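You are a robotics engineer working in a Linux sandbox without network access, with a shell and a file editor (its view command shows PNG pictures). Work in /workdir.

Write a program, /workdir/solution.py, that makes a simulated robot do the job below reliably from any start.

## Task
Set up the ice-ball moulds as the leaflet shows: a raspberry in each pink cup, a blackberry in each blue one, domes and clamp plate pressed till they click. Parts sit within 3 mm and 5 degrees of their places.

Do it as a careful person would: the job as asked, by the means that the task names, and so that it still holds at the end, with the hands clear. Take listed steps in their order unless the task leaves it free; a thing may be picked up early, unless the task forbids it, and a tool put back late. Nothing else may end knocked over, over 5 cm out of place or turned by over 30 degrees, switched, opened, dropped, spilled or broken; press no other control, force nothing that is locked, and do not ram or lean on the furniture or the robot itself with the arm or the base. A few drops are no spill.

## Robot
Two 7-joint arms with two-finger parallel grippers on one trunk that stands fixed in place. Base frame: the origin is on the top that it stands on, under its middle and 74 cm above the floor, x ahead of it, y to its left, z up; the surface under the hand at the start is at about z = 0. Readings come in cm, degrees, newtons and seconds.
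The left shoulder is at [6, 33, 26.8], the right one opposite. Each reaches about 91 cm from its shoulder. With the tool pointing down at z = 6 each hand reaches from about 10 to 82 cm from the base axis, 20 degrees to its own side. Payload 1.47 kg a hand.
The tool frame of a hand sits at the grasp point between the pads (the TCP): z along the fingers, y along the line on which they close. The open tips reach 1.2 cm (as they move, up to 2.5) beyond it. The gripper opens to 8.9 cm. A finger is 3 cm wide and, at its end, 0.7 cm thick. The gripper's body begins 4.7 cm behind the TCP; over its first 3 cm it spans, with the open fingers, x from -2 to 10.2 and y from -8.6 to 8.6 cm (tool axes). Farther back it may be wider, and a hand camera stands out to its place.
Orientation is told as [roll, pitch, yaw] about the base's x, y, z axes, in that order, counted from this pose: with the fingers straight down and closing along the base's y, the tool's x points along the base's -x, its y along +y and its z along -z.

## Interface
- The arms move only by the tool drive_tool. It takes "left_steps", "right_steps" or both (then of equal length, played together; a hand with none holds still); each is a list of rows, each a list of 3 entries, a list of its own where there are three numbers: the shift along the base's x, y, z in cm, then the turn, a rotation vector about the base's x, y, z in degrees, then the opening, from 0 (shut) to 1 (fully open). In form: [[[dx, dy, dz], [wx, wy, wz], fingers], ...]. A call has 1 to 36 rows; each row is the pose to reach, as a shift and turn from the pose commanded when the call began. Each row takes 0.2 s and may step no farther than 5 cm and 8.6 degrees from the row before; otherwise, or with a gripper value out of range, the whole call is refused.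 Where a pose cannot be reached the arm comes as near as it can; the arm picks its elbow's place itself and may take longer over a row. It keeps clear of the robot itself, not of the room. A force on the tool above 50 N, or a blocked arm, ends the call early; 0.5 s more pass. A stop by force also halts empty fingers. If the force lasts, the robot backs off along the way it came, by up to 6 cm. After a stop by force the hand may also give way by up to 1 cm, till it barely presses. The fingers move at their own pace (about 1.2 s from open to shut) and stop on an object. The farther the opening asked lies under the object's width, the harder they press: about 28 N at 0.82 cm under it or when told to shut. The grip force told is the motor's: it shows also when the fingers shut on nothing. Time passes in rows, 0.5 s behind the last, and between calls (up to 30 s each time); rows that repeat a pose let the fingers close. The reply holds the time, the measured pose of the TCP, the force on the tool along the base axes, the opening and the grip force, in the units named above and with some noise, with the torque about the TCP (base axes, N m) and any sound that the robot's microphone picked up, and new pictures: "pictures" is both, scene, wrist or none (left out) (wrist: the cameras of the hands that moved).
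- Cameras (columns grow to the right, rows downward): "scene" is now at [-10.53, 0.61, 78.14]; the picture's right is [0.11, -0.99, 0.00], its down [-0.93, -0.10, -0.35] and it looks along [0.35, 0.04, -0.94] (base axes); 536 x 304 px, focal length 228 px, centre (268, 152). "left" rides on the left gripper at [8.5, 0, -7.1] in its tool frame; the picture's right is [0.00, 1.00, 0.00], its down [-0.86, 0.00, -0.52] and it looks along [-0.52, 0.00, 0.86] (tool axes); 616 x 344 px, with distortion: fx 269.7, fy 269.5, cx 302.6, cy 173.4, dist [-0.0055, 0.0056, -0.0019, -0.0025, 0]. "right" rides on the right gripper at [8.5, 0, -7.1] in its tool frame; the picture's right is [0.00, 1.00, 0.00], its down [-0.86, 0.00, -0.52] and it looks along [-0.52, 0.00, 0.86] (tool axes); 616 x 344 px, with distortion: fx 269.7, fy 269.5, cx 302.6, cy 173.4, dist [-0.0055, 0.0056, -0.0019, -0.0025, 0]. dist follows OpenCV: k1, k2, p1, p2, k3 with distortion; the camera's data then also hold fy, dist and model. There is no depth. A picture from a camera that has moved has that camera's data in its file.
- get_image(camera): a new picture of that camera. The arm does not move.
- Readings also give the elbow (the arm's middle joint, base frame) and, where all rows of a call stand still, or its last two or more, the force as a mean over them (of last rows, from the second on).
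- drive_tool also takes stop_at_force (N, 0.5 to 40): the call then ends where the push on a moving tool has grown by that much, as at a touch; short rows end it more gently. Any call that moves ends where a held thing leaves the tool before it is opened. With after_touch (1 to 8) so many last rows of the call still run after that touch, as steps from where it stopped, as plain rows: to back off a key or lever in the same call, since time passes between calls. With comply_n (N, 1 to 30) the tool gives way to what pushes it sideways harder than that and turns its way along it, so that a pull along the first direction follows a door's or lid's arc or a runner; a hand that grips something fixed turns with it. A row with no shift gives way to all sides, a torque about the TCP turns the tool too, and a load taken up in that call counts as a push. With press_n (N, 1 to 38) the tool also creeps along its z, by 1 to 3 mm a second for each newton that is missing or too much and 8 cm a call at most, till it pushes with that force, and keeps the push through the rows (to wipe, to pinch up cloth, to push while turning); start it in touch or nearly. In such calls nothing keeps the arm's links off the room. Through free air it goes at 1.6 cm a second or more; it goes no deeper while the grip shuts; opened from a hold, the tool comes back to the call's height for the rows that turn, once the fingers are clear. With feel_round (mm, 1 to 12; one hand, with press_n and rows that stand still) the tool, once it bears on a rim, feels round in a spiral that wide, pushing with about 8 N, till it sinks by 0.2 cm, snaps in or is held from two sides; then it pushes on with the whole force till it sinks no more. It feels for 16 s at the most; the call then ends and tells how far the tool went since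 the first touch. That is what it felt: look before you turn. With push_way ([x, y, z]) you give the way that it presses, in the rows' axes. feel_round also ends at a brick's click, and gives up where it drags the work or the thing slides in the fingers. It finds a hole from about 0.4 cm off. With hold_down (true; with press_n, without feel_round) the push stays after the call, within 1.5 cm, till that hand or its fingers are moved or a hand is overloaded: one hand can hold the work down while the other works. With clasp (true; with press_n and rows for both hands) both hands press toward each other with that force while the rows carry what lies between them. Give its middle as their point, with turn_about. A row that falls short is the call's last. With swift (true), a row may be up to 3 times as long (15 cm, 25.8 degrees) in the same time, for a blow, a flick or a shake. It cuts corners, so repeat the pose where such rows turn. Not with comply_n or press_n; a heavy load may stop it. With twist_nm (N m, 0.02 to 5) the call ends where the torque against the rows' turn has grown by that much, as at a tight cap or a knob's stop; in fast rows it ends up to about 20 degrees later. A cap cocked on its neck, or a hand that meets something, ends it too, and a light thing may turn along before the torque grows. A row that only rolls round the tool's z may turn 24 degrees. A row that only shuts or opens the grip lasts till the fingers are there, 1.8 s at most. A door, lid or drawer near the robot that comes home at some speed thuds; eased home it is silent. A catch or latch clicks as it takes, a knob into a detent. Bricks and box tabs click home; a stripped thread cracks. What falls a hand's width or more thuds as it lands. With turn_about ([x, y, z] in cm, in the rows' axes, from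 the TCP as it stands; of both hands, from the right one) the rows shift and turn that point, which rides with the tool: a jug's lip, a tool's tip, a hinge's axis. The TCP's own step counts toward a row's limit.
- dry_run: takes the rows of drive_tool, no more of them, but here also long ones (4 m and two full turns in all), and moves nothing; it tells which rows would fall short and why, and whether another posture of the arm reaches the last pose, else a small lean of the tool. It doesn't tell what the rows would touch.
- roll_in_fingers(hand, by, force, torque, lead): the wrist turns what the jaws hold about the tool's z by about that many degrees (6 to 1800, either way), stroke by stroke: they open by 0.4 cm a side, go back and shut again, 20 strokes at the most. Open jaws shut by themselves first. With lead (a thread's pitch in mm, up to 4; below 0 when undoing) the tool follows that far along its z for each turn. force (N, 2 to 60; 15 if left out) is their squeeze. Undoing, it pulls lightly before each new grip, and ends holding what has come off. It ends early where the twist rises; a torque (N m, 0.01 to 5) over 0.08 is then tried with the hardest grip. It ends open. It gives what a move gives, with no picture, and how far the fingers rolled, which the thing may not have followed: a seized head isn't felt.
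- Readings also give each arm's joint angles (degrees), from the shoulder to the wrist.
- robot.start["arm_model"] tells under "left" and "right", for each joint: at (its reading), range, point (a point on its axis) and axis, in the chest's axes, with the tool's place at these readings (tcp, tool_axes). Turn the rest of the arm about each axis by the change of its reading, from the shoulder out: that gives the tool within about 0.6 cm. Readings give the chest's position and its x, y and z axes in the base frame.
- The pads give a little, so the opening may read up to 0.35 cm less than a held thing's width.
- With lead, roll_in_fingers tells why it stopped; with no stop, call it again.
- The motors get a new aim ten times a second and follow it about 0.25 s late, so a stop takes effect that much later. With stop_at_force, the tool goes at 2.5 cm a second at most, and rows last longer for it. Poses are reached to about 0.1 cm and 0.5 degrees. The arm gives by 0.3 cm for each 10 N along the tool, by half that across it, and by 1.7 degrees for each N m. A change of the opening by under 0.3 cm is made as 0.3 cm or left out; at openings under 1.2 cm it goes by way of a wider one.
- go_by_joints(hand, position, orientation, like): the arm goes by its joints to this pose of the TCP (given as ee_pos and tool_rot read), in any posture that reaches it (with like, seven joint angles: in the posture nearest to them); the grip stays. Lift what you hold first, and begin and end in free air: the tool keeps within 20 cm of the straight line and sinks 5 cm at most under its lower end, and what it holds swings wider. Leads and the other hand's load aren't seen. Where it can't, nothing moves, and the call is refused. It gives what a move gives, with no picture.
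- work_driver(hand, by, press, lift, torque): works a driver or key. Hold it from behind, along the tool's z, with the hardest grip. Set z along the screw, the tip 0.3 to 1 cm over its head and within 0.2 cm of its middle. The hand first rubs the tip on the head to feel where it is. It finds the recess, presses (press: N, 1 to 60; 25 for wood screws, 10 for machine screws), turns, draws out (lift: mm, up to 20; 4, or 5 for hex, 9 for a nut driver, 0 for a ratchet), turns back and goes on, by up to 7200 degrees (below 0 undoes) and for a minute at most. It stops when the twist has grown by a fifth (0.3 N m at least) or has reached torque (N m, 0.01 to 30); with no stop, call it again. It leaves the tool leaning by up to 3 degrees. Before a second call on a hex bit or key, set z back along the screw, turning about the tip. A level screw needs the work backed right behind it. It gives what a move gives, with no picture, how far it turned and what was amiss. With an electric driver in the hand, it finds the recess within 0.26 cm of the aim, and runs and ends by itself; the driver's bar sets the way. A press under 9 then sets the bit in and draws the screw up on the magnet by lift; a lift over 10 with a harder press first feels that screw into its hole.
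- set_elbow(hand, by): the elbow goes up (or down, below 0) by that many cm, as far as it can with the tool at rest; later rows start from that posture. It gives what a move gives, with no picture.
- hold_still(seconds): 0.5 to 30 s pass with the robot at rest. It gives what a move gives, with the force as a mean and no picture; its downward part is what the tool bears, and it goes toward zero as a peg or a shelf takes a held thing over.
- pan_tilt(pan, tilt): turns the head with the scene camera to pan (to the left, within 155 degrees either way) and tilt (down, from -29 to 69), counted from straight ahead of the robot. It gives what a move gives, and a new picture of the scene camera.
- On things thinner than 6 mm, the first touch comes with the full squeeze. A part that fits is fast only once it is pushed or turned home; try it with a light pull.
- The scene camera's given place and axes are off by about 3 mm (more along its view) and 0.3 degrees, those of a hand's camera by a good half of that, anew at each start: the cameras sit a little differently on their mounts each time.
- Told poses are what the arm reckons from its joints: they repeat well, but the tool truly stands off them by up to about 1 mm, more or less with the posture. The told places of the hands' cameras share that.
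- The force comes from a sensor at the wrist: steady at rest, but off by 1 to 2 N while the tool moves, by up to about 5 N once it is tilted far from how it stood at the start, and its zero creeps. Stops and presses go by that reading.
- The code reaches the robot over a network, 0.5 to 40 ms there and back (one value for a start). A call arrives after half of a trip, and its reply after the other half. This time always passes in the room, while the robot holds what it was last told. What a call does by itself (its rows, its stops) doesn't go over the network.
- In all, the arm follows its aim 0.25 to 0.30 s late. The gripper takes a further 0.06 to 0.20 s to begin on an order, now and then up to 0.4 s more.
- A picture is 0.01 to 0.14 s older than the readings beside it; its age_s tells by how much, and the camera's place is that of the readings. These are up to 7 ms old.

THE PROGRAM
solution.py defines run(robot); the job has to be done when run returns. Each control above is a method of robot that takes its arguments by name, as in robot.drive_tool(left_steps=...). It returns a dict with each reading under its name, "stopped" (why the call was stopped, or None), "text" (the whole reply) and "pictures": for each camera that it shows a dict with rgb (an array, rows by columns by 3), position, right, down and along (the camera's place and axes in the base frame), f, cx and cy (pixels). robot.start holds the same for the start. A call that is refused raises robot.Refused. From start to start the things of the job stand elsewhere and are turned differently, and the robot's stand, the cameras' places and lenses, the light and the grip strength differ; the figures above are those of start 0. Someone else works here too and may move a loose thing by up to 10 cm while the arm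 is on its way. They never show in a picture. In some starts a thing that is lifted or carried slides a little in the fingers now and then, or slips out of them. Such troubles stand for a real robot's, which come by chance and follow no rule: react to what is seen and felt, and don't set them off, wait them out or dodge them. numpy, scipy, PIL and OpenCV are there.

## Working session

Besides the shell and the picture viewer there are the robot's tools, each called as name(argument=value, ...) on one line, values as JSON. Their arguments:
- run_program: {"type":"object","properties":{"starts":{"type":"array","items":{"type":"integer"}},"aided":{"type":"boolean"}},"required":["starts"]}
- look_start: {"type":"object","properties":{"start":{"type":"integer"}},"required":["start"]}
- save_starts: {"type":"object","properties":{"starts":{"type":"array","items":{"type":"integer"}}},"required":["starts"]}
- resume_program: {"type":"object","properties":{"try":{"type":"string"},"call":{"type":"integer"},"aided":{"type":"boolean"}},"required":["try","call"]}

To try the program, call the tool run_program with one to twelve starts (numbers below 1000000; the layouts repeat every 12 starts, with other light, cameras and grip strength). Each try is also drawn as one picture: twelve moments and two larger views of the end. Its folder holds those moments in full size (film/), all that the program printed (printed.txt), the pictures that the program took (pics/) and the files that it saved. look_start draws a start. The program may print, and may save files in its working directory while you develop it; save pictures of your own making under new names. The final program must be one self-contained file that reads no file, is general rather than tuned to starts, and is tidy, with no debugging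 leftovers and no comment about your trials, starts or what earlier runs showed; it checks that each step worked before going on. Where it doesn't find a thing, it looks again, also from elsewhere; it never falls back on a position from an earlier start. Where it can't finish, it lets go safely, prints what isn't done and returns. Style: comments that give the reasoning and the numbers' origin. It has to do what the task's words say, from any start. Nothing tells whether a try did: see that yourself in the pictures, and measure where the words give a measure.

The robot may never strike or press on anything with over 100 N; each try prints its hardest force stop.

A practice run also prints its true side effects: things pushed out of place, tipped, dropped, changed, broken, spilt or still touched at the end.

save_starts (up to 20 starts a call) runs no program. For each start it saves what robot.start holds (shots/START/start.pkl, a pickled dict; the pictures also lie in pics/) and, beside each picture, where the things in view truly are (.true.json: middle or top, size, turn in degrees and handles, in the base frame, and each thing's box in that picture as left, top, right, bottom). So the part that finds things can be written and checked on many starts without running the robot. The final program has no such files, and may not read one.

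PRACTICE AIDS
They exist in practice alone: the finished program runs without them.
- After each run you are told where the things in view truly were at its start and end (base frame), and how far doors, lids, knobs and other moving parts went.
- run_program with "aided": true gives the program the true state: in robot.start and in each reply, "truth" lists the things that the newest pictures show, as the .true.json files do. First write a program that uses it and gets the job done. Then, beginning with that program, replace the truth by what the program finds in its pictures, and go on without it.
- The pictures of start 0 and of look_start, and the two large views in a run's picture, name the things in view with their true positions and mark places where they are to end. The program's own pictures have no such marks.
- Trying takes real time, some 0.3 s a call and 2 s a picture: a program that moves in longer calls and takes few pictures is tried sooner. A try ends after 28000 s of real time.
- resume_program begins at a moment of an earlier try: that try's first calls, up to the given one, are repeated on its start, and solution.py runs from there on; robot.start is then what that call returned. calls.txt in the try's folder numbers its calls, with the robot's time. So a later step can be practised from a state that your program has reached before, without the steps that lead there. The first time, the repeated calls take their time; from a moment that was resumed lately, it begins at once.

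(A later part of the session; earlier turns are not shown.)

```bash
cd /workdir && cat src/d_see.py
```

```text
# ---------------------------------------------------------------------------------------------
# Seeing.  Colours are taken as log ratios and relative to the table's wood, which removes the
# light's and the camera's cast and most of the shadows.

def finger_hulls(width):
    """Corner points of the convex pieces that make up the two fingers, in the tool frame."""
    y, z = width / 2, tip_reach(width)
    pieces = [lattice((-1.5, 1.5), (y, y + 0.75), (z, z - 1.6)),
              lattice((-1.5, 1.5), (y, y + 1.3), (z - 1.5, z - 4.4)),
              np.vstack([lattice((-1.2, 1.2), (y, y + 1.7), (z - 3.6,)),
                         lattice((-1.2, 1.2), (y + 0.3, y + 4.2), (z - 6.8,))])]
    return pieces + [piece * (1, -1, 1) for piece in pieces]


def ball_hull(ball, eye):
    across = np.linalg.svd((ball[:3] - eye)[None])[2][1:]
    return ball[:3] + circle(ball[3], 0, 12)[:, :2] @ across


def behind(points, eye, drums):
    """Which points the drums hide from the eye."""
    if not len(drums):
        return np.zeros(len(points), bool)
    drums, ray = np.array(drums), points - eye
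    centre, flat = drums[:, :2] - eye[:2], (ray[:, :2] ** 2).sum(-1)[:, None] + 1e-9
    nearest = ray[:, :2] @ centre.T / flat
    half = (drums[:, 2] ** 2 - (centre ** 2).sum(-1)) / flat + nearest ** 2
    reach = np.sqrt(np.maximum(half, 0))
    levels = (drums[:, 3:].T[:, None] - eye[2]) / ray[:, 2:]
    enters = np.maximum(nearest - reach, levels.min(0))
    leaves = np.minimum(nearest + reach, levels.max(0))
    return ((half > 0) & (enters < leaves) & (enters < 1) & (leaves > 0)).any(-1)


class View:
    """A picture with its camera.  `mount` is the camera's true shift and turn in its own axes."""

    def __init__(self, picture, mount):
        self.rgb = picture['rgb'].astype(np.float32)
        self.size = np.array(self.rgb.shape[1::-1])
        self.told = (np.array(picture['position']),
                     np.array([picture[axis] for axis in ('right', 'down', 'along')]).T)
        self.focal = np.array([picture['f'], picture.get('fy', picture['f'])])
        self.centre = np.array([picture['cx'], picture['cy']]) - 0.5   # counted from pixel middles
        self.distortion = np.array(picture.get('dist', np.zeros(5)))
        self.remount(mount)
        # What the camera's told pose is good for, on the table: the head's is far off and coarser.
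        self.error = 0.05 if np.any(mount) else 0.25 if 'dist' in picture else 0.7
        self.cover = np.full(self.rgb.shape[:2], np.inf, np.float32)
        # For edges: lightness and two colour differences, to be divided by the light around.
        smooth = cv2.GaussianBlur(self.rgb, (0, 0), 0.7)
        self.tones = smooth @ np.float32([[1 / 3, 1, -0.7], [1 / 3, -1, -0.7], [1 / 3, 0, 1.4]])
        self.light = cv2.GaussianBlur(self.tones[..., 0], (0, 0), 4) + 25
        dy, dx = np.gradient(cv2.GaussianBlur(self.tones, (0, 0), 1.2), axis=(0, 1))
        self.slopes = np.dstack([(a * b).sum(-1) / self.light ** 2
                                 for a, b in ((dx, dx), (dx, dy), (dy, dy))])
        self.logs = np.log(smooth + 6)
        self.tint, self.colours = {}, {}

    def remount(self, mount):
        self.eye = self.told[0] + self.told[1] @ mount[:3]
        self.axes = self.told[1] @ turned(mount[3:])

    def project(self, points):
        local = (points - self.eye) @ self.axes
        x, y = (np.clip(local[..., k] / np.maximum(local[..., 2], 0.05), -3, 3) for k in (0, 1))
        k1, k2, p1, p2, k3 = self.distortion
        r = np.minimum(x * x + y * y, 2.5)   # the lens's formula holds only within the picture
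        swell = 1 + r * (k1 + r * (k2 + r * k3))
        return np.stack([x * swell + 2 * p1 * x * y + p2 * (r + 2 * x * x),
                         y * swell + 2 * p2 * x * y + p1 * (r + 2 * y * y)],
                        -1) * self.focal + self.centre

    def scale(self, point):
        """Pixels per cm at a point."""
        return self.focal[0] / length(point - self.eye)

    def hide(self, hulls, wholly=False):
        """Notes where convex bodies cover what lies behind them, or wholly, the picture."""
        for hull in hulls:
            if ((hull - self.eye) @ self.axes[:, 2]).max() > 1:
                mask = np.zeros(self.cover.shape, np.uint8)
                corners = cv2.convexHull(np.int32(np.round(self.project(hull))))
                cv2.fillConvexPoly(mask, corners, 1)
                cv2.polylines(mask, [corners], True, 1, 4)
                near = 0 if wholly else length(hull - self.eye).min()
                np.minimum(self.cover, near, out=self.cover, where=mask > 0)

    def sample(self, image, pixels):
        column, row = (np.clip(pixels[..., k] + 0.5, 0, self.size[k] - 1).astype(int)
                       for k in (0, 1))
        return image[row, column]

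    def shows(self, points, pixels=None):
        """Which points lie in the picture and are not covered."""
        pixels = self.project(points) if pixels is None else pixels
        return (((pixels > 3) & (pixels < self.size - 4)).all(-1)
                & (self.sample(self.cover, pixels) > length(points - self.eye)))

    def tell_colours(self, ground):
        """Soft masks of the colours, given points that lie mostly on bare wood."""
        tint = self.logs[..., ::2] - self.logs[..., 1:2]   # red and blue against green
        # Under neutral light the wood is at (0.26, -0.33); casts move it by up to 0.1.
        wood = np.array([0.26, -0.33])
        seen = self.sample(tint, self.project(ground[self.shows(ground)]))
        for within in (0.2, 0.1):
            near = seen[length(seen - wood) < within]
            if len(near) > 30:
                wood = np.median(near, 0)
        red, blue = np.moveaxis(tint - wood.astype(np.float32), -1, 0)
        # From there, white is at (-0.25, 0.28), a dome (-0.18, 0.21), pink (0.22, 0.42),
        # blue (-0.4, 0.75), teal (-0.9, 0.22) and a raspberry (0.9, 0.38).
        self.tint = {'red': red, 'blue': blue}
        pale, warm = 0.75 * blue - 0.66 * red, 0.75 * red + 0.66 * blue
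        grey = ramp(np.abs(warm), 0.24, 0.14)
        self.colours = {
            'wood': ramp(np.hypot(red, blue), 0.2, 0.1),
            'pale': ramp(pale, 0.07, 0.24) * ramp(pale, 0.65, 0.5) * grey,
            'pink': ramp(warm, 0.14, 0.3) * ramp(red, -0.02, 0.1) * ramp(red, 0.95, 0.75),
            'blue': ramp(blue + warm, 0.38, 0.62) * ramp(red, 0.06, -0.04),
            'teal': ramp(red, -0.38, -0.55) * ramp(blue, 0.6, 0.45),
            'red': ramp(red - 0.6 * blue, 0.05, 0.4) * ramp(red, 0.15, 0.4)}
        # The tray is whiter than the glare on the wood, and may hold cups.
        self.colours['tray'] = np.maximum.reduce([self.colours['pale'] * ramp(pale, 0.15, 0.28),
                                                  self.colours['pink'], self.colours['blue']])
        # Black is what is much darker than the brightest around it, and has no colour.
        light = self.logs[..., 0]
        reach = int(np.clip(3 * self.scale(self.eye * (1, 1, 0)), 9, 75)) | 1
        around = cv2.morphologyEx(light, cv2.MORPH_CLOSE, np.ones((reach, reach), np.uint8))
        self.colours['black'] = (ramp(around - light, 0.3, 0.7) * ramp(red, 0.3, 0.1)
                                 * ramp(pale, 0.7, 0.55) * ramp(pale, 0.02, 0.12))

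    def share(self, colour, points):
        """How much of the colour the points show, and which of them show at all."""
        pixels = self.project(points)
        return self.sample(self.colours[colour], pixels), self.shows(points, pixels)


COLOURS = {'tray': 'tray', 'pink cup': 'pink', 'blue cup': 'blue', 'raspberry': 'red',
           'blackberry': 'black', 'dome': 'pale', 'clamp plate': 'teal'}


class Room:
    """What stands fast: the leaflet on its easel, the table, and the wall behind it."""

    # The leaflet is an A3 sheet that leans back at 62 degrees; easel and all, it is 19.3 deep.
    HALF_WIDTH, DEPTH, HEIGHT, LEAN = 21.0, 19.3, 26.5, rz(90.0) @ ry(-62.0)[:, 0]
    TABLE = np.array([120.0, 85.0])

    def __init__(self):
        # Both frames have x to the right and y to the back as one faces the leaflet.  They start
        # at the middle of the leaflet's foot and at the table's back right corner.
        self.leaflet = self.table = None
        self.ground = lattice(np.arange(0, 50, 1.5), np.arange(-30, 30, 1.5), [0])

    def leaflet_hull(self):
        top = self.LEAN * self.HEIGHT / self.LEAN[2]
        profile = np.array([(0, -0.5, 0), top - (0, 0.5, 0), top + (0, 1, 0), (0, self.DEPTH, 0)])
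        corners = np.vstack([profile + (s * self.HALF_WIDTH, 0, 0) for s in (1, -1)])
        return self.leaflet[0] + corners @ self.leaflet[1].T

    def gaps(self, points):
        """Distances to the leaflet, the wall and whatever stands on the table next to ours."""
        x, y, z = np.moveaxis((points - self.leaflet[0]) @ self.leaflet[1], -1, 0)
        sides = np.stack([np.abs(x) - self.HALF_WIDTH, y - self.DEPTH, z - self.HEIGHT,
                          z * self.LEAN[1] - y * self.LEAN[2]])
        # The leaflet's place is known to a centimetre; the wall stands 2 behind the table.
        leaflet = np.maximum(sides.max(0), length(np.maximum(sides[[0, 3]], 0).T).T) - 1.0
        x, y, z = np.moveaxis((points - self.table[0]) @ self.table[1], -1, 0)
        beside = np.maximum.reduce([12 - x, z - self.HEIGHT - 2, 62 - length(points[..., :2])])
        return np.minimum.reduce([leaflet, -y - 1.0, beside])

    def find_leaflet(self, views):
        """Fits the three teal plates printed on the leaflet, its margins and the wood before it."""
        def on_face(spots):
            return spots[:, :1] * (1, 0, 0) + spots[:, 1:] * self.LEAN

        plates = np.vstack([np.vstack([circle(radius, 0, 8)[:, :2], (0, 0)]) + (x, y) for x, y, radius
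                            in ((-15, 8.5, 1.5), (-2.8, 9.8, 2.5), (12.3, 7, 3))])
        margins = np.vstack([lattice(np.arange(-19, 20, 3.8), (1.4, 15.5)),
                             lattice((-20, -10, 5.5, 19.5), (4, 8, 11)),
                             lattice((-20, 19.5), (18, 23, 28))])
        marks = (('teal', on_face(plates), 1.0), ('pale', on_face(margins), 0.7),
                 ('wood', lattice(np.arange(-20, 21, 5), [-1.2], [0]), 0.3))

        def scores(poses):
            total = 0
            for colour, spots, weight in marks:
                points = (spots @ rz(-poses[:, 2]) + (poses * (1, 1, 0))[:, None]).astype(np.float32)
                shares, shown = np.moveaxis([view.share(colour, points) for view in views], 1, 0)
                # A spot that no picture shows counts as a poor match.
                match = ((shares * shown).sum(0) + 0.03) / (shown.sum(0) + 0.1)
                total = total + weight * match.mean(-1)
            return total

        # Its foot is within reach and it faces the robot, give or take 60 degrees.
        poses = lattice(np.arange(10, 85, 2.5), np.arange(-65, 66, 2.5), np.arange(-60, 61, 8.0))
        poses[:, 2] += heading(poses) - 90
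        for step, keep in ((1.0, 12), (0.5, 2), (0.25, 1)):
            best = poses[np.argsort(-scores(poses))[:keep]]
            poses = (best[:, None] + step * lattice(*[range(-2, 3)] * 3) * (1, 1, 2)).reshape(-1, 3)
        found = scores(poses)
        if found.max() > 1.35:
            self.leaflet = (poses[found.argmax()] * (1, 1, 0), rz(poses[found.argmax(), 2]))
        return found.max() > 1.35

    def find_table(self, views):
        """Finds the back and right edges, where the wood gives way to wall and grey table."""
        cells = lattice(np.arange(-60, 120.0), np.arange(-110, 110.0), [0]).reshape(180, 220, 3)
        points, outward = [], []
        for view in views:
            wood, shown = view.share('wood', cells)
            slope = np.dstack(np.gradient(cv2.GaussianBlur(wood, (5, 5), 1.2)))
            border = (cv2.erode(np.uint8(shown), np.ones((5, 5))) > 0) & (length(slope) > 0.15)
            points.append(cells[border] - self.leaflet[0])
            outward.append(-slope[border])
        points, outward = np.vstack(points), np.vstack(outward)

        def edge(normal, least, most):
            """The length and distance of the longest straight border that faces that way."""
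            facing = outward @ normal[:2]
            weights = facing * ramp(facing / length(outward), 0.96, 0.995)
            bins = np.histogram(points @ normal, np.arange(least - 1.25, most, 0.5), weights=weights)[0]
            lengths = np.convolve(bins, np.ones(5), 'valid')
            return lengths.max(), least + lengths.argmax() / 2

        turns = self.leaflet[1] @ rz(np.arange(-40, 40.1, 1))
        edges = np.array([[edge(axes[:, 0], 15, 110), edge(axes[:, 1], 18, 50)] for axes in turns])
        best = edges[..., 0].sum(-1).argmax()
        (side_length, side), (back_length, back) = edges[best]
        if back_length < 8:
            return False
        if side_length < 5:   # until that edge shows, the leaflet is taken to stand in the middle
            side = self.TABLE[0] / 2
        self.table = (self.leaflet[0] + turns[best] @ (side, back, 0), turns[best])
        self.ground = self.grid(1.5).reshape(-1, 3)
        return True

    def grid(self, step, z=0, beyond=0):
        """Points over the whole table top, in rows and columns."""
        x, y = (np.arange(-size - beyond, beyond, step) for size in self.TABLE)
        points = self.table[0] + lattice(x, y, [z]) @ self.table[1].T
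        return np.float32(points).reshape(len(x), len(y), 3)

    def on_table(self, points):
        local = ((points - self.table[0]) @ self.table[1])[..., :2]
        return ((local < -1) & (local > 1 - self.TABLE)).all(-1)


def spots(view, room, kind):
    """Places on the table where a disc of the part's size shows its colour and a ring does not."""
    height, inner, near, far = SHAPES[kind].spot
    step = 0.25 if inner < 2 else 0.5
    grid = room.grid(step, height, far)
    colour, shown = view.share(COLOURS[kind], grid)
    # Seen flatter than 25 degrees, parts smear too much to be told.
    shown = np.float32(shown & (length(grid - view.eye) < 2.4 * (view.eye[2] - height)))
    span = np.arange(-int(far / step), int(far / step) + 1) * step
    radius = np.hypot(span[:, None], span)
    means = []
    for kernel, least in ((radius <= inner, 0.5), ((radius >= near) & (radius <= far), 0.25)):
        kernel = np.float32(kernel / kernel.sum())
        total, seen = (cv2.filter2D(image, -1, kernel, borderType=cv2.BORDER_CONSTANT)
                       for image in (colour * shown, shown))
        means.append(np.where(seen > least, total / np.maximum(seen, 0.1), np.nan))
    scores = cv2.GaussianBlur(np.nan_to_num(means[0] * (1 - means[1]) ** 2), (0, 0), 1.5)
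    peaks = (scores == maximum_filter(scores, int(2 * inner / step) | 1)) & (scores > 0.2)
    places = grid[peaks][np.argsort(-scores[peaks])] * (1, 1, 0)
    return [place for place in places if room.on_table(place)][:3 + 2 * COUNTS[kind]]


def match(view, thing, rounds=3):
    """Centres a part's silhouette on its colour.

    Returns the part with its score: how well the colour fills the silhouette and keeps out of a
    band round it.  Returns None where too little of it shows.
    """
    for step in range(rounds + 1):
        hulls = thing.hulls()
        middle = np.vstack(hulls).mean(0)
        centre, pixels = view.project(middle), [view.project(hull) for hull in hulls]
        blur, band = 0.8, 2 + 0.12 * thing.shape.spot[1] * view.scale(middle)
        # All is done in a window of 80 pixels round the part, whatever its size in the picture.
        zoom = 38 / (np.abs(np.vstack(pixels) - centre).max() + blur + band)
        window = np.c_[zoom * np.eye(2), 40 - zoom * centre]
        colour, cover = (cv2.warpAffine(image, window, (80, 80), flags=how) for image, how in
                         ((view.colours[COLOURS[thing.kind]], cv2.INTER_LINEAR),
                          (view.cover, cv2.INTER_NEAREST)))
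        shown = cover > length(middle - view.eye)
        inside = np.zeros((80, 80), np.uint8)
        for corners in pixels:
            corners = np.int32(np.round(16 * (40 + zoom * (corners - centre))))
            cv2.fillConvexPoly(inside, cv2.convexHull(corners), 1, shift=4)
        away = cv2.distanceTransform(1 - inside, cv2.DIST_L2, 3) / zoom
        inside, around = inside > 0, (away > blur) & (away < blur + band)
        if shown[inside].mean() < 0.55 or shown[around].mean() < 0.3:
            return None
        weights = colour * shown * (away < blur + band)
        if step == rounds or weights.sum() < 20:
            break
        cells = lattice(range(80), range(80))[:, ::-1]
        shift = weights.ravel() @ cells / weights.sum() - cells[(inside & shown).ravel()].mean(0)
        slopes = view.project(middle + 0.1 * np.eye(3)[:2]) - centre
        thing = thing.moved(thing.place + np.r_[0.1 * np.linalg.solve(slopes.T, shift / zoom), 0])
    score = colour[inside & shown].mean() * (1 - colour[around & shown].mean()) ** 2
    # About a pixel and a half of error, more if seen flat or in part.
    flat = length(middle - view.eye) / (view.eye[2] - middle[2])
    doubt = (view.error + 1.5 * flat / view.scale(middle)
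             + 0.6 * thing.shape.spot[1] * (~shown[inside]).mean())
    return Thing(thing.kind, thing.place, thing.axes, score, doubt)


def candidates(view, room, kind):
    """What looks like parts of one kind on the table in this picture, the clearest first."""
    found = []
    for place in spots(view, room, kind):
        place[2] = DISH_FLOOR * (SHAPES[kind] is BERRY)
        yaws = np.arange(0, 90, 11.25) if SHAPES[kind].slab else [0.0]
        tries = [match(view, Thing(kind, place, rz(yaw))) for yaw in yaws]
        best = max(filter(None, tries), key=lambda thing: thing.score, default=None)
        if best and best.score > 0.42 and all(
                length(best.place - other.place) > SHAPES[kind].spot[1] for other in found):
            found.append(best)
    return sorted(found, key=lambda thing: -thing.score)


def visible_edges(view, things):
    """The things' edge points, and directions, that the things themselves do not hide."""
    outlines = [thing.outline(view.eye) for thing in things]
    points, along = (np.vstack(part) for part in zip(*outlines))
    free = ~behind(points, view.eye, drums_of(things, 'solids'))
    return points[free], along[free]


def fit(view, things, blockers, freedoms):
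    """Moves a rigid group of things until its edges lie on those in the picture.

    Each freedom is a shift and a turn (six numbers) about the first thing's place, as large as
    the search is to be wide.  Returns the first thing and the share of the edges that was found.
    """
    pivot, freedoms = things[0].place, np.array(freedoms, float)
    points, along = visible_edges(view, things)

    def moved(amounts):
        change = amounts @ freedoms
        return (points - pivot) @ turned(change[3:]).T + pivot + change[:3]

    def open_to_view(where):
        return view.shows(where) & ~behind(where, view.eye, blockers)

    # A coarse search first, in steps of two pixels or so, on a blurred picture.
    amounts, shown = np.zeros(len(freedoms)), open_to_view(points)
    if shown.sum() < 15:
        return things[0], 0.0
    some = np.flatnonzero(shown)[::1 + shown.sum() // 150]
    pixels, normals = edge_normals(view, points[some], along[some])
    slides = np.array([view.project(moved(0.1 * unit)[some]) - pixels
                       for unit in np.eye(len(freedoms))]) * 10
    counts = np.clip(length(slides).mean(-1) / 2, 2, 25 if len(freedoms) < 3 else 12).astype(int)
    trials = lattice(*[np.linspace(-1, 1, 2 * count + 1) for count in counts])
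    changes = trials @ freedoms
    at = view.project(points[some] + changes[:, None, :3]
                      + np.cross(np.radians(changes[:, None, 3:]), points[some] - pivot))
    xx, xy, yy = np.moveaxis(view.sample(view.slopes, at), -1, 0)
    across = np.sqrt(np.maximum(0, xx * normals[:, 0] ** 2 + yy * normals[:, 1] ** 2
                                + 2 * xy * normals[:, 0] * normals[:, 1]))
    amounts = trials[(across / (across + 0.03)).mean(-1).argmax()]

    for window in (3.0, 2.0, 1.5):
        shown = open_to_view(moved(amounts))
        targets, normals, weights = edges_near(view, moved(amounts)[shown], along[shown], window)

        def misses(amounts):
            return ((view.project(moved(amounts)[shown]) - targets) * normals).sum(-1)

        # The last terms keep a freedom that the picture does not fix where it was.
        amounts = least_squares(lambda a: np.r_[weights * misses(a), 0.3 * a], amounts,
                                loss='cauchy', f_scale=0.5).x
    change = amounts @ freedoms
    found = (weights * (np.abs(misses(amounts)) < 1)).sum() / max(len(weights), 25)
    return things[0].moved(pivot + change[:3], turned(change[3:]) @ things[0].axes), found


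def edge_normals(view, points, along):
    pixels = view.project(points)
    way = view.project(points + 0.02 * along) - pixels
    return pixels, way[:, ::-1] * (1, -1) / (length(way)[:, None] + 1e-9)


def edges_near(view, points, along, window):
    """For each model point: the pixel of the edge next to it, its normal, and a weight."""
    pixels, normals = edge_normals(view, points, along)
    offsets = np.arange(-window - 0.75, window + 0.76, 0.25)
    columns, rows = np.moveaxis(pixels[:, None] + offsets[:, None] * normals[:, None], -1, 0)
    tones = np.stack([map_coordinates(view.tones[..., k], [rows, columns], order=1, mode='nearest')
                      for k in range(3)], -1)
    slope = length(tones[:, 6:] - tones[:, :-6]) / 1.5 / view.sample(view.light, pixels)[:, None]
    before, middle, after = slope[:, :-2], slope[:, 1:-1], slope[:, 2:]
    offsets = offsets[4:-4]
    peaks = np.where((middle >= before) & (middle > after), middle, 0)
    best = (np.arange(len(points)), (peaks / (1 + (offsets / window) ** 2)).argmax(-1))
    bend = np.minimum(before[best] - 2 * middle[best] + after[best], -1e-9)
    shift = offsets[best[1]] + 0.25 * np.clip((before[best] - after[best]) / bend / 2, -1, 1)
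    # The wood's grain and the picture's noise change by about 2 % of the light in a pixel.
    return pixels + shift[:, None] * normals, normals, ramp(peaks[best], 0.012, 0.035)


def level_freedoms(span, turn=0):
    """Shifts along the table, and a turn about the vertical if one is given."""
    return [(span, 0, 0, 0, 0, 0), (0, span, 0, 0, 0, 0)] + [(0, 0, 0, 0, 0, turn)] * bool(turn)


def calibrate(views, things):
    """The mount that makes pictures of the same things, from several sides, agree."""
    pivot, found = things[0].place, []
    for view in views:
        seen, share = fit(view, things, [], level_freedoms(0.6, 2))
        if share > 0.35:
            points, along = visible_edges(view, things)
            turn = seen.axes @ things[0].axes.T
            shown = view.shows((points - pivot) @ turn.T + seen.place)
            points, along = points[shown] - pivot, along[shown]
            found.append((view, points, *edges_near(view, points @ turn.T + seen.place, along, 2.0)))
    if len(found) < 3:
        return None

    def misses(unknowns):
        mount, shift, turn = unknowns[:6], np.r_[unknowns[6:8], 0], rz(unknowns[8])
        result = [mount / 0.17]   # a hand camera is off by about 1.7 mm and 0.17 degrees
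        for view, points, targets, normals, weights in found:
            view.remount(mount)
            pixels = view.project(points @ turn.T + pivot + shift)
            miss = ((pixels - targets) * normals).sum(-1)
            result.append(weights * miss / np.sqrt(1 + (miss / 0.7) ** 2 * robust))
        return np.concatenate(result)

    unknowns = np.zeros(9)
    for robust in (0.1, 1):   # stray edges are discounted only once the rest is close
        unknowns = least_squares(misses, unknowns).x
    return unknowns[:6]
```

```bash
cd /workdir && cat src/e_body.py src/f_map.py
```

```text
# ---------------------------------------------------------------------------------------------
# The robot: readings, short straight moves, moves by the joints, and pictures.

class Body:

    def __init__(self, robot):
        self.robot, self.readings = robot, robot.start
        self.arms = {hand: Arm(robot.start, hand) for hand in HANDS}
        self.asked = {hand: self.width(hand) for hand in HANDS}
        self.mounts = {camera: np.zeros(6) for camera in HANDS + ('scene',)}
        self.clicks = 0

    def note(self, reply):
        self.readings = reply
        self.clicks += any(sound in str(reply.get('heard')) for sound in ('snap', 'click'))
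        return reply

    def pose(self, hand):
        angles = Rotation.from_euler('xyz', self.readings[hand + '_tool_rot'], degrees=True)
        return np.array(self.readings[hand + '_ee_pos']), angles.as_matrix() @ FINGERS_DOWN

    def joints(self, hand):
        return np.array(self.readings[hand + '_joint angles'])

    def width(self, hand):
        return self.readings[hand + '_gripper_width']

    def squeeze(self, hand):
        return self.readings[hand + '_finger_force']

    def force(self, hand):
        return np.array(self.readings[hand + '_ft_force'])

    def drive(self, hand, place=None, axes=None, width=None, rest=0, step=2.5, **options):
        """Goes straight to a pose, `step` in a row, and rests there for so many rows.

        Returns why the call was stopped, or None.
        """
        here, now = self.pose(hand)
        shift = np.zeros(3) if place is None else place - here
        turn = Rotation.from_matrix(np.eye(3) if axes is None else axes @ now.T)
        turn = turn.as_rotvec(degrees=True)
        if width is not None:
            self.asked[hand] = width
        opening = float(np.clip(self.asked[hand] / FULL_WIDTH, 0, 1))
        count = int(min(max(length(shift) / step, length(turn) / 6), 28)) + 1
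        rows = [[(share * shift).tolist(), (share * turn).tolist(), opening]
                for share in np.minimum(np.arange(1, count + rest + 1) / count, 1)]
        try:
            return self.note(self.robot.drive_tool(**{hand + '_steps': rows}, **options))['stopped']
        except self.robot.Refused as refusal:
            raise Trouble(f'a move of the {hand} hand was refused: {refusal}') from refusal

    def swing(self, hand, goal):
        """Goes along the straight joint line to a posture.  Returns False if it is refused."""
        arm = self.arms[hand]
        line = np.linspace(self.joints(hand), goal, 17)
        places, axes = arm.tool(line)
        # The robot takes such a move only if the tool neither strays nor sinks much.
        strays = length(places - np.linspace(places[0], places[-1], 17)).max()
        sinks = places[[0, -1], 2].min() - places[:, 2].min()
        if strays > 15 or sinks > 3.5:
            return self.swing(hand, line[8]) and self.swing(hand, goal)
        angles = Rotation.from_matrix(axes[-1] @ FINGERS_DOWN).as_euler('xyz', degrees=True)
        try:
            reply = self.robot.go_by_joints(hand=hand, position=places[-1].tolist(),
                                            orientation=angles.tolist(), like=goal.tolist())
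        except self.robot.Refused:
            return False
        if self.note(reply)['stopped']:
            raise Trouble(f'the {hand} arm was stopped on its way: {reply["stopped"]}')
        return True

    def view(self, camera, room):
        """The camera's picture of the last reply, with robot and leaflet marked as cover."""
        view = View(self.readings['pictures'][camera], self.mounts[camera])
        hulls = [drum_hull(drum) for drum in MAST[:-1]]
        for hand, arm in self.arms.items():
            place, axes = self.pose(hand)
            balls = arm.balls(self.joints(hand), self.width(hand)) + (0, 0, 0, 0.8)
            if hand == camera:   # of its own hand, a camera sees only the fingers
                balls = balls[:sum(map(len, arm.links[:5]))]
            hulls += [ball_hull(ball, view.eye) for ball in balls]
            hulls += [place + hull @ axes.T for hull in finger_hulls(self.width(hand))]
            hulls += [drum_hull(drum) for drum in arm.foot]
        view.hide(hulls + ([room.leaflet_hull()] if room.leaflet else []))
        view.tell_colours(room.ground)
        return view


# ---------------------------------------------------------------------------------------------
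# What is where.  Things may be moved at any time, so every picture corrects the map.

TRAY_SURE = 0.4   # the share of its edges that has to show for the tray to count as seen


class Map:

    def __init__(self):
        self.room = Room()
        self.tray = None
        self.laid = []    # the parts that are set up, with poses in the tray's frame
        self.loose = []

    def seated(self, part):
        """A part with its pose in the tray's frame, as it stands in the base frame."""
        return part.moved(self.tray.place + self.tray.axes @ part.place, self.tray.axes @ part.axes)

    def stack(self):
        """The tray and all that is in it."""
        return [self.tray] + [self.seated(part) for part in self.laid] if self.tray else []

    def edged_stack(self):
        """The stack's parts whose edges can be fitted; a dome hides the rim of its cup."""
        return [thing for thing in self.stack() if thing.shape in (TRAY, CUP, PLATE)]

    def obstacles(self, but=None):
        return [drum + (0, 0, min(thing.doubt, 1.5), 0, 0) for thing in self.stack() + self.loose
                if thing is not but for drum in thing.drums('drums')]

    def of_kind(self, kind):
        return [thing for thing in self.loose if thing.kind == kind]

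    def missing(self):
        kinds = [thing.kind for thing in self.stack() + self.loose]
        return [kind for kind, count in COUNTS.items() if kinds.count(kind) < count]

    def fit_tray(self, view, guess, span, turn):
        """The tray's pose near a guess, by its edges and those of what is in it."""
        known, self.tray = self.tray, guess
        things, domes = self.edged_stack(), [t for t in self.stack() if t.shape is DOME]
        self.tray = known
        tray, share = fit(view, things, drums_of(domes), level_freedoms(span, turn))
        tray.doubt = view.error + 0.4 / view.scale(tray.place)
        return tray, share

    def track_tray(self, view):
        """Follows the tray; returns whether this picture showed it."""
        if self.tray:
            tray, share = self.fit_tray(view, self.tray, 0.7 + self.tray.doubt, 3)
            if share > TRAY_SURE:
                # A poorer look counts only if it tells that the tray has moved.
                if (tray.doubt < self.tray.doubt + 0.01 or view.scale(tray.place) > 11
                        or length(tray.place - self.tray.place) > 0.3 + 2 * tray.doubt):
                    self.tray = tray
                return True
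        # It has been moved, or is not in the picture.  Square as it is, it is taken to have turned
        # least; at first, to face as the leaflet does.
        facing = self.tray.yaw if self.tray else heading(self.room.leaflet[1][:, 0])
        guesses = candidates(view, self.room, 'tray')
        fits = [self.fit_tray(view, guess.moved(guess.place, rz(
            facing + wrapped(guess.yaw - facing, 90))), 2.0, 9) for guess in guesses[:2]]
        tray, share = max(fits, key=lambda result: result[1], default=(None, 0))
        if share > TRAY_SURE + 0.15:
            self.tray = tray
            return True
        if self.tray:
            wood, shown = view.share('wood', self.tray.place + circle(5, 1.4))
            if (wood * shown).mean() > 0.4:
                self.tray.doubt = 10.0
        return False

    def notice(self, view):
        """Adds the loose things that a picture shows, and drops those that it shows to be gone."""
        view.hide(hulls_of(self.stack()), wholly=True)
        kept = []
        for thing in self.loose:
            there = match(view, thing, 0)
            others = drums_of(other for other in self.loose if other is not thing)
            middle = thing.place + thing.shape.spot[0] * UP
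            if (not there or there.score > 0.15 or there.doubt > max(0.6, thing.doubt)
                    or behind(middle[None], view.eye, others)[0]):
                kept.append(thing)
        self.loose = kept
        # Big things come first: each hides its patch of the picture from the search for the next.
        for kind in ('clamp plate', 'pink cup', 'blue cup', 'raspberry', 'blackberry', 'dome'):
            if sum(part.kind == kind for part in self.laid) == COUNTS[kind]:
                continue
            for new in candidates(view, self.room, kind):
                view.hide(new.hulls(), wholly=True)
                rivals = [old for old in self.loose if length((old.place - new.place)[:2])
                          < max(old.shape.spot[1], new.shape.spot[1], 2.2)]
                if any(old.doubt < new.doubt and length(old.place - new.place) < 2 * new.doubt + 0.3
                       or old.shape.spot[1] > new.shape.spot[1] for old in rivals):
                    continue
                self.loose = [old for old in self.loose if old not in rivals] + [new]
```

```bash
cd /workdir && sed -n 1,330p src/g_job.py
```

```text
# ---------------------------------------------------------------------------------------------
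# Getting about and looking round.

CRUISE = 8.0     # on long moves, hand and load stay above the tallest thing, a dome in its cup
RISE = 9.3       # how high a part is lifted, and from where it is looked at: CRUISE and margins
TOUCH = 4.0      # the force that ends an approach: above the sensor's 2 N of error while moving


class Scout:
    """Moves the arms through free air and keeps the map up to date."""

    def __init__(self, robot):
        self.robot, self.body, self.map = robot, Body(robot), Map()
        self.random = np.random.default_rng(0)
        self.parked = {hand: False for hand in HANDS}
        self.refused = {hand: [] for hand in HANDS}
        self.first_views = []

    def space(self, hand, width, drums=None, load=(), floor=CRUISE, shunned=(), alone=False):
        """The hand's free room; `alone` supposes that the other arm has been parked."""
        body, other = self.body, HANDS[hand == 'left']
        posture = self.park_posture(other) if alone else body.joints(other)
        drums = (self.map.obstacles() if drums is None else drums) + [
            drum for arm in body.arms.values() for drum in arm.foot]
        return Space(body.arms[hand], body.arms[other].balls(posture, body.width(other)),
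                     self.map.room, drums, width, load, floor, shunned)

    def go(self, hand, goal, **more):
        """Takes the arm to a posture, round all that is known to be in the way."""
        body = self.body
        self.parked[hand] = False
        for _ in range(8):
            if travel(body.joints(hand), goal) < 1:
                return
            path = self.space(hand, body.width(hand), **more).route(
                body.joints(hand), goal, self.random, self.refused[hand])
            if path is None:
                break
            for posture in path:
                if not body.swing(hand, posture):
                    self.refused[hand].append((body.joints(hand), posture))
                    break
                # The arm may end in a somewhat different posture; the rest is then planned anew.
                if posture is not path[-1] and travel(body.joints(hand), posture) > 6:
                    break
            else:
                return
        raise Trouble(f'no free way was found for the {hand} arm')

    def park_posture(self, hand):
        """Hand high and turned away from the other arm, as far as the wall allows."""
        if self.parked[hand]:
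            return self.body.joints(hand)
        arm = self.body.arms[hand]
        outward = np.arange(-20, 131, 5.0)
        postures = np.tile([0, -22, 0, 112, 0, 90, 0.0], (len(outward), 1))
        postures[:, 0] = outward * np.sign(arm.shoulder[1]) * arm.sign[0]
        balls = [arm.balls(posture, FULL_WIDTH) for posture in postures]
        gaps = np.array([(self.map.room.gaps(b[:, :3]) - b[:, 3]).min() for b in balls])
        return postures[(np.abs(outward - 65) + 300 * ramp(gaps, 7, 0)).argmin()]

    def park(self, hand):
        if not self.parked[hand]:
            self.go(hand, self.park_posture(hand), floor=CRUISE + 4)
            self.parked[hand] = True

    def take(self, hand):
        """Makes room for this hand."""
        self.park(HANDS[hand == 'left'])

    def picture(self, hand):
        """A picture from the hand at rest; the extra row lets the arm settle first."""
        self.body.drive(hand, pictures='wrist')
        return self.body.view(hand, self.map.room)

    def head_picture(self, pan, tilt):
        self.body.note(self.robot.pan_tilt(pan=pan, tilt=tilt))
        return self.body.view('scene', self.map.room)

    def look(self, view):
        """Takes a picture into the map; returns whether it showed the tray."""
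        tray_seen = self.map.track_tray(view)
        self.map.notice(view)
        return tray_seen

    def find_room(self):
        """Finds leaflet and table before any long move, turning the head until both are seen."""
        body, room = self.body, self.map.room
        views = [body.view(camera, room) for camera in ('scene',) + HANDS]
        # Straight up is free: the hands start before the leaflet, which leans away from them.
        for hand in HANDS:
            place = body.pose(hand)[0]
            if place[2] < room.HEIGHT + 7:
                body.drive(hand, np.r_[place[:2], room.HEIGHT + 7])
        for pan, tilt in ((0, 62), (30, 55), (-30, 55), (0, 45), (60, 55), (-60, 55)):
            views.append(self.head_picture(pan, tilt))
            if room.find_leaflet(views):
                for view in views:
                    view.hide([room.leaflet_hull()])
                    view.tell_colours(room.ground)
                if room.find_table(views):
                    self.first_views = views
                    return
        raise Trouble('the leaflet and the table were not found')

    def lookouts(self, hand, cells):
        """Postures from which the hand's camera looks down on the table, and what each sees."""
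        arm, room = self.body.arms[hand], self.map.room
        places = np.repeat(room.grid(12, 29).reshape(-1, 3), 4, 0)
        yaws = heading(places - arm.shoulder) + np.resize([180, 90, -90, 180], len(places))
        # At a tilt of 31 degrees the camera looks straight down; at 0, back towards the arm.
        postures, index = arm.postures(places, tool_axes(yaws, np.resize([31, 31, 31, 0], len(yaws))))
        good = (arm.strain(postures) < 1.2) & (
            self.space(hand, FULL_WIDTH, alone=True).slack(postures) > 2)
        postures = postures[good][np.unique(index[good], return_index=True)[1]]
        screens = MAST + [(*other.shoulder[:2], 7, 0, 35) for other in self.body.arms.values()] + [
            (*(room.leaflet[0] + room.leaflet[1] @ (x, 12, 0))[:2], 8, 0, 24) for x in (-14, 0, 14)]
        sights = []
        for place, axes in zip(*arm.tool(postures)):
            # The camera's place and axes on the tool; fingers fill the lowest third of its picture.
            eye = place + axes @ (8.5, 0, -7.1)
            right, down, along = np.array([(0, 1, 0), (-0.86, 0, -0.52), (-0.52, 0, 0.86)]) @ (
                (cells - eye) @ axes).T
            sights.append((np.abs(right) < along) & (down > -0.52 * along) & (down < 0.15 * along)
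                          & (length(cells - eye) < 62) & ~behind(cells, eye, screens))
        return [(hand, posture, sight) for posture, sight in zip(postures, sights)]

    def survey(self, enough):
        """Looks over the table, each time from where most is new, until `enough` says so."""
        room = self.map.room
        cells = room.grid(3, 1.5).reshape(-1, 3)
        beyond_leaflet = ((cells - room.leaflet[0]) @ room.leaflet[1])[:, :2]
        # What no camera has seen counts most; the head's camera misses berries and domes at times.
        worth = np.where((np.abs(beyond_leaflet[:, 0]) < 24) & (beyond_leaflet[:, 1] > -2), 0, 1.0)
        worth *= room.on_table(cells) * (1.2 - ramp(length(cells), 30, 100))

        def take_in(view, left):
            seen = np.all([view.shows(cells + step) for step in circle(3, 0, 4)], 0)
            worth[seen & (length(cells - view.eye) < (65 if left < 0.2 else 120))] *= left
            self.look(view)

        take_in(self.head_picture(0, 66), 0.3)
        lookouts = [lookout for hand in HANDS for lookout in self.lookouts(hand, cells)]
        for _ in range(14):
            if not lookouts or enough(worth):
                break
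            gains = [worth[sight].sum() / (1 + travel(self.body.joints(hand), posture) / 400)
                     for hand, posture, sight in lookouts]
            hand, posture, sight = lookouts.pop(np.argmax(gains))
            try:
                self.take(hand)
                self.body.drive(hand, width=FULL_WIDTH)
                self.go(hand, posture, floor=CRUISE + 4)
            except Trouble:
                continue
            worth[sight] *= 0.7
            take_in(self.picture(hand), 0.1)

    def find_all(self):
        room = self.map.room
        self.find_room()
        for view in self.first_views:
            self.look(view)
        for hand in sorted(HANDS, key=lambda hand: abs(self.body.pose(hand)[0][1]), reverse=True):
            self.park(hand)
        # With the arms out of the way, more of the table's edges and of the leaflet shows.
        views = [self.head_picture(pan, 58) for pan in (25, -25)]
        room.find_table(self.first_views + views)
        for view in views:
            self.look(view)
        self.survey(lambda worth: not self.map.missing())

    def find(self, kind):
        """Searches the table for a part that is not where it was."""
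        def found(_):
            return self.map.tray and self.map.tray.doubt < 2 and (
                kind == 'tray' or self.map.of_kind(kind))

        if not found(None):
            self.survey(found)
        if not found(None):
            raise Trouble(f'no {kind} is to be seen')

    def calibrate(self, hand):
        """Finds how the hand's camera really sits, from pictures of the tray on several sides."""
        body, arm = self.body, self.body.arms[hand]
        self.take(hand)
        body.drive(hand, width=FULL_WIDTH)
        views, yaws = [], np.arange(0, 360, 15.0)
        for roll, tilt, away in ((-100, 0, 19), (-35, 20, 28), (30, 0, 19), (100, 0, 22)):
            axes = tool_axes(yaws, 0 * yaws + tilt)
            # The camera aims 4 beyond the tray's middle, to keep the tray clear of the fingers.
            places = self.map.tray.place - axes @ (np.array([-0.52, 0, 0.86]) * away + (12.5, 0, -7.1))
            postures = arm.postures(places + 3 * UP, axes)[0]
            costs = (arm.strain(postures * [1, 1, 1, 1, 1, 1, 0]) + np.abs(postures[:, 6] - roll) / 25
                     + 50 * ramp(self.space(hand, FULL_WIDTH).slack(postures), 1.5, 0.5))
            if len(costs) and costs.min() < 8:
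                self.go(hand, postures[costs.argmin()])
                view = self.picture(hand)
                before = self.map.tray.place
                if self.map.track_tray(view):
                    # Pictures from before the tray was moved are of no use.
                    views = views * bool(length(self.map.tray.place - before) < 0.8) + [view]
        mount = calibrate(views, self.map.edged_stack())
        if mount is None:
            raise Trouble(f'the {hand} camera did not see the tray from enough sides')
        body.mounts[hand] = mount


# ---------------------------------------------------------------------------------------------
# The job.

TILTS = (0, 15, -15, 30, 45, 55)   # a leaning hand reaches parts close to the robot itself


def grip_pose(shape, yaw, tilt):
    """The TCP's place from the part's origin, and the tool's axes, for a grip on the part.

    The fingers close on the part's axis.  If they lean, their lower corner comes near that axis.
    """
    axes = tool_axes(yaw, tilt)
    aside = -0.8 * np.clip(tilt / 25, -1, 1)
    height = shape.tips + (1.5 - np.abs(aside)) * np.abs(np.sin(np.radians(tilt)))
    return (np.multiply.outer(height, UP) - aside[..., None] * axes[..., 0]
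            - tip_reach(shape.width) * axes[..., 2]), axes


def in_frame(thing, place, axes):
    """The thing with its pose given in another frame."""
    return thing.moved((thing.place - place) @ axes, axes.T @ thing.axes)


def from_frame(thing, place, axes):
    return thing.moved(place + axes @ thing.place, axes @ thing.axes)


def load_balls(held):
    points = np.vstack(held.hulls())
    points = points[::len(points) // 24]
    return np.c_[points, np.full(len(points), 0.2)]


def carrying_pose(held, place, axes):
    """The tool's pose that gives a held part this pose."""
    tool = axes @ held.axes.T
    return place - tool @ held.place, tool


@dataclass
class Station:
    """A posture in free air, and the pose that is reached from it on a straight line."""
    cost: float
    posture: np.ndarray
    place: np.ndarray
    axes: np.ndarray


class Job(Scout):

    def __init__(self, robot):
        super().__init__(robot)
        self.hand = None       # the hand at work
        self.held = None       # what it holds, with its pose in the tool's frame
        self.origin = None     # where that part stood
        self.way_out = None    # the pose that the hand came down from, while it is down
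        self.failed = []       # stations from which the work did not succeed

    # ----------------------------------------------------------------------------- planning

    def stations(self, hand, space, places, axes, away):
        """Stations for the poses, each `away` from its pose, the best first."""
        arm = self.body.arms[hand]
        outer, index = arm.postures(places + away, axes)
        inner, reached = arm.solve(outer, places[index], axes[index])
        good = reached & (travel(outer, inner) < 50)
        outer, inner, index = outer[good], inner[good], index[good]
        slack = space.slack(np.stack([outer, (outer + inner) / 2, inner])).min(0)
        costs = arm.strain(inner) + 4 * ramp(slack, 2, 0) ** 2
        for who, posture in self.failed:
            costs += 4 * (who == hand) * ramp(travel(outer, posture), 45, 15)
        return [Station(costs[k], outer[k], places[index[k]], axes[index[k]])
                for k in np.argsort(costs) if slack[k] > 0]

    def grip_space(self, hand, thing):
        return self.space(hand, thing.shape.gape, self.map.obstacles(but=thing), floor=-9, alone=True)

    def grips(self, hand, thing, tilt):
        """Stations from which the hand can come down on a part along its fingers."""
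        # A plate is taken square to its sides, so that the camera looks over a side.
        yaws = thing.yaw + np.arange(0, 360, 15.0)
        offsets, axes = grip_pose(thing.shape, yaws, 0 * yaws + tilt)
        found = self.stations(hand, self.grip_space(hand, thing), thing.place + offsets, axes,
                              RISE * axes[..., 2] / axes[:, 2:, 2])
        if tilt:   # the part then leaves on a slant, and must not meet its neighbours
            others = self.map.obstacles(but=thing) + MAST
            found = [station for station in found if drum_gaps(
                np.vstack(thing.hulls())[:, None] + np.outer(
                    np.arange(1, RISE), station.axes[:, 2] / station.axes[2, 2]), others).min() > 0.3]
        for station in found:
            station.cost += abs(tilt) / 12 + travel(self.body.joints(hand), station.posture) / 250
            if thing.shape.slab:
                station.cost += abs(wrapped(heading(station.axes[:, 1]) - thing.yaw, 90)) / 45
        return found

    def release_place(self, seat):
        """Where a part is let go.  Fingers do not fit into a cup, so they stay above its rim."""
        if seat.shape is BERRY:
            return np.r_[seat.place[:2], CUP_RIM + 0.15 - BERRY.tips]
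        return seat.place

    def settings(self, hand, held, seat, start):
        """Stations from which the held part can be lowered onto its seat."""
        turns = np.arange(0, 360, 90.0 if held.shape.slab else 15.0)
        places, axes = carrying_pose(held, self.release_place(seat), seat.axes @ rz(turns))
        # What lies under the seat, and the flat of the tray, cannot meet the fingers.
        drums = [drum for drum in self.map.obstacles()
                 if length(drum[:2] - seat.place[:2]) > 2 and drum[4] > seat.place[2] + held.shape.tips - 0.3]
        space = self.space(hand, held.shape.width + 1.3, drums, floor=-9, alone=True)
        away = np.tile((RISE - self.release_place(seat)[2]) * UP, (len(turns), 1))
        found = self.stations(hand, space, places, axes, away)
        for station in found:
            station.cost += travel(start, station.posture) / 250
            # From beyond the tray's middle, the post would hide the seat from the camera.
            outward = (seat.place - self.map.tray.place)[:2] / 6.08
            station.cost += 2.5 * ramp(outward @ station.axes[:2, 0], 0.3, -0.9) * (length(outward) > 0.5)
        return sorted(found, key=lambda station: station.cost)

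    def choose(self, seat):
        """The part, hand and grip with which picking up and setting down are easiest."""
        best, settings = (np.inf, None), {}
```

```bash
cd /workdir && sed -n 331,600p src/g_job.py
```

```text
        for tilt in TILTS:
            for thing in self.map.of_kind(seat.kind):
                for hand in HANDS:
                    base = (2 * (1 - thing.score) + thing.doubt + 1.5 * (hand != self.hand)
                            + 1.5 * (not self.body.mounts[hand].any()))
                    if base + abs(tilt) / 12 > best[0]:
                        continue
                    for grip in self.grips(hand, thing, tilt)[:12]:
                        held = in_frame(thing, grip.place, grip.axes)
                        key = (hand, tilt, thing.shape.slab and round(heading(grip.axes[:, 1]) - thing.yaw) % 90)
                        if key not in settings:
                            settings[key] = self.settings(hand, held, seat, grip.posture)[:1]
                        for setting in settings[key]:
                            if base + grip.cost + setting.cost < best[0]:
                                best = (base + grip.cost + setting.cost, (hand, thing, grip))
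        if best[1] is None:
            raise Trouble(f'no hand can bring a {seat.kind} to its place')
        return best[1]

    # ----------------------------------------------------------------------------- short moves

    def lower(self, place, axes=None, force=TOUCH, **options):
        """Goes to a pose and stops at a touch; returns whether there was one."""
        if self.way_out is None:
            self.way_out = self.body.pose(self.hand)
        return self.body.drive(self.hand, place, axes, step=0.5, stop_at_force=force, **options)

    def rise(self):
        """Goes back up the way that the hand came down."""
        if self.way_out is not None:
            (place, _), self.way_out = self.way_out, None
            self.body.drive(self.hand, place, step=1.5)

    def check_hold(self):
        """Raises Trouble if the fingers have closed further than the part would let them."""
        body, shape = self.body, self.held.shape
        if shape is BERRY:
            holds = self.mean_squeeze() > 0.35
        else:
            holds = abs(body.width(self.hand) - shape.width) < 0.3
        if not holds:
            kind, self.held = self.held.kind, None
            raise Trouble(f'the {kind} is not in the fingers')

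    # ----------------------------------------------------------------------------- picking up

    def pinpoint(self, view, thing, span):
        """The part's exact pose in a close picture, or None if it is not there."""
        others = drums_of([other for other in self.map.stack() + self.map.loose if other is not thing], 'solids')
        found, share = fit(view, [thing], others, level_freedoms(span, 7 * span * bool(thing.shape.slab)))
        return found if share > 0.3 else None

    def close_on(self, shape):
        """Grips firmly, or a berry just enough: it weighs 0.05 N, and 7 N would dent it."""
        body, hand = self.body, self.hand
        if shape is not BERRY:
            body.drive(hand, width=shape.width - 0.9, rest=3)
            return
        # A berry is 2.0 to 2.2 across and gives 1 N for each half millimetre.  The fingers make
        # so small a step only by way of a wider opening.
        for width in np.arange(2.21, 1.8, -0.05):
            body.drive(hand, width=2.7, rest=1)
            body.drive(hand, width=width, rest=3)
            if body.squeeze(hand) > 0.65 and self.mean_squeeze() > 0.65:
                return

    def mean_squeeze(self):
        """The grip force, with its 0.3 N of noise averaged down where it is faint."""
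        readings = [self.body.squeeze(self.hand)]
        while len(readings) < 4 and readings[0] < 1.1:
            self.body.drive(self.hand)
            readings.append(self.body.squeeze(self.hand))
        return np.mean(readings)

    def pick(self, seat):
        body = self.body
        hand, thing, grip = self.choose(seat)
        self.hand, shape = hand, thing.shape
        if not body.mounts[hand].any():
            self.calibrate(hand)
        self.take(hand)
        body.drive(hand, width=shape.gape)
        self.failed.append((hand, grip.posture))
        self.go(hand, grip.posture)

        # From above: is it still there, and is there room for the fingers?
        view = self.picture(hand)
        cover = view.cover.copy()
        self.look(view)
        view.cover = cover
        near = [other for other in self.map.of_kind(thing.kind) if length(other.place - thing.place) < 2.2]
        if not near:
            self.failed.pop()
            raise Trouble(f'the {thing.kind} is not where it was seen')
        part = self.pinpoint(view, near[0], 1.0)
        if not part:
            self.map.loose.remove(near[0])
            raise Trouble(f'what was taken for a {thing.kind} does not look like one from close by')
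        near[0].place, near[0].axes = part.place, part.axes
        shift = rz(wrapped(part.yaw - thing.yaw, 90) * bool(shape.slab))
        place, axes = part.place + shift @ (grip.place - thing.place), shift @ grip.axes
        above = place + RISE * axes[:, 2] / axes[2, 2]
        line, reached = body.arms[hand].solve(np.tile(body.joints(hand), (4, 1)), np.linspace(above, place, 4), axes)
        if not reached.all() or self.grip_space(hand, near[0]).slack(line).min() < -0.3:
            raise Trouble(f'there is no room for the hand at the {thing.kind}')
        body.drive(hand, above, axes)
        if self.lower(place, axes):
            raise Trouble(f'the hand was stopped on its way down to the {thing.kind}')

        # With the fingers round it: is it between them?
        part = self.pinpoint(self.picture(hand), near[0], 0.8)
        if not part or length(part.place - near[0].place) > 0.5:
            raise Trouble(f'the {thing.kind} is not between the fingers')
        self.origin = part
        self.map.loose.remove(near[0])
        self.close_on(shape)
        self.held = in_frame(part, *body.pose(hand))
        self.held.place[1] = 0   # the fingers centre it
        self.check_hold()
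        self.measure_held(self.picture(hand))
        self.rise()
        self.check_hold()
        self.failed.pop()

    def measure_held(self, view):
        """Measures how the part sits in the fingers."""
        pose = self.body.pose(self.hand)
        part = from_frame(self.held, *pose)
        found, share = fit(view, [part], [], level_freedoms(0.5, 3 * bool(part.shape.slab)))

    # ----------------------------------------------------------------------------- setting down

    def aim(self, part):
        """Looks at the held part and the tray; returns the part's seat and the tool's pose there."""
        view = self.picture(self.hand)
        self.check_hold()
        self.measure_held(view)
        now = from_frame(self.held, *self.body.pose(self.hand))
        view.hide(now.hulls(), wholly=True)
        if not self.map.track_tray(view):
            raise Trouble('the tray is not to be seen under the hand')
        seat = self.map.seated(part)
        turn = wrapped(now.yaw - seat.yaw, 90) if part.shape.slab else 0
        return seat, carrying_pose(self.held, self.release_place(seat), rz(now.yaw - turn))

    def set_down(self, part):
        body, hand, shape = self.body, self.hand, part.shape
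        seat = self.map.seated(part)
        found = self.settings(hand, self.held, seat, body.joints(hand))
        if not found:
            raise Trouble(f'the {hand} hand cannot bring the {part.kind} to its place')
        self.failed.append((hand, found[0].posture))
        # A berry is not carried over the other cups: from a wrong one it could not be taken back.
        shunned = [(*cup.place[:2], 2.2, 0, 99) for cup in self.map.stack() if shape is BERRY
                   and cup.shape is CUP and length((cup.place - seat.place)[:2]) > 2]
        try:
            self.go(hand, found[0].posture, load=load_balls(self.held), shunned=shunned)
        except Trouble:
            self.check_hold()
            self.go(hand, found[0].posture, load=load_balls(self.held))
        aimed, (place, axes) = self.aim(part)
        if length(aimed.place - seat.place) > 1.5:
            self.failed.pop()
            raise Trouble('the tray has been moved')
        height = self.release_place(seat)[2]
        body.drive(hand, place + (RISE - height) * UP, axes)

        # It is aimed again from just above the rim, or the spouts, that it has to pass.
        hover = {CUP: 1.9, BERRY: 0, DOME: 1.5, PLATE: 2.5}[shape]
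        clicks = body.clicks
        for _ in range(3):
            if self.lower(place + hover * UP, axes):
                raise Trouble(f'the {part.kind} met something above its place')
            seat, (place, axes) = self.aim(part)
            if length(seat.place - aimed.place) > 0.8:
                raise Trouble('the tray has been moved')
            self.lower(place + hover * UP, axes)
            if shape is BERRY:
                break
            touched = self.lower(place - 0.25 * UP, axes)
            if touched and body.pose(hand)[0][2] < place[2] + 0.3:
                break
        else:
            raise Trouble(f'the {part.kind} does not go down into its place')
        if shape in (DOME, PLATE):
            self.press(clicks)

        self.check_hold()
        body.drive(hand, width=shape.width + (0.8 if shape is BERRY else 1.3), rest=2)
        self.held = None
        self.failed.pop()
        self.map.laid.append(part)
        self.rise()
        body.drive(hand, width=FULL_WIDTH)
        self.look(self.picture(hand))

    def press(self, clicks):
        """Presses the held part straight down, ever harder, until it clicks."""
        body, hand = self.body, self.hand
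        unloaded = body.force(hand)
        for force in (10, 16, 22, 28, 33, 38, 38):
            if body.clicks > clicks:
                return
            # Under load the arm bends sideways, 0.015 for each newton, and would drag the tray.
            sideways = (body.force(hand) - unloaded) * (1, 1, 0)
            body.drive(hand, body.pose(hand)[0] + 0.015 * sideways, rest=4, press_n=force,
                       push_way=[0, 0, -1])
        if body.clicks == clicks:
            raise Trouble(f'the {self.held.kind} did not click')

    # ----------------------------------------------------------------------------- the steps

    def bring(self, part):
        """Does one step of the leaflet, starting over where something goes wrong."""
        for _ in range(8):
            try:
                if not self.held:
                    self.find(part.kind)
                    self.pick(self.map.seated(part))
                self.set_down(part)
                return
            except Trouble as trouble:
                print(f'{part.kind}: {trouble}')
                if self.held:
                    try:
                        self.check_hold()
                    except Trouble:
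                        pass
                self.rise()
        raise Trouble(f'the {part.kind} could not be put in its place')

    def work(self):
        self.find_all()
        for part in STEPS:
            self.bring(part)
        for hand in HANDS:
            self.park(hand)


def leaflet_steps():
    """The parts in the leaflet's order, with their poses in the tray's frame.

    Seen from before the leaflet, pink is far right and near left, blue on the other diagonal.
    """
    layers = ((('pink cup', 'blue cup'), WELL_FLOOR), (('raspberry', 'blackberry'), BERRY_SEAT),
              (('dome', 'dome'), DOME_SEAT))
    return [Thing(kinds[well % 2], np.r_[WELLS[well], z]) for kinds, z in layers
            for well in range(4)] + [Thing('clamp plate', PLATE_SEAT * UP)]


STEPS = leaflet_steps()


def run(robot):
    job = Job(robot)
    try:
        job.work()
    except Trouble as trouble:
        print(f'Stopped: {trouble}')
```

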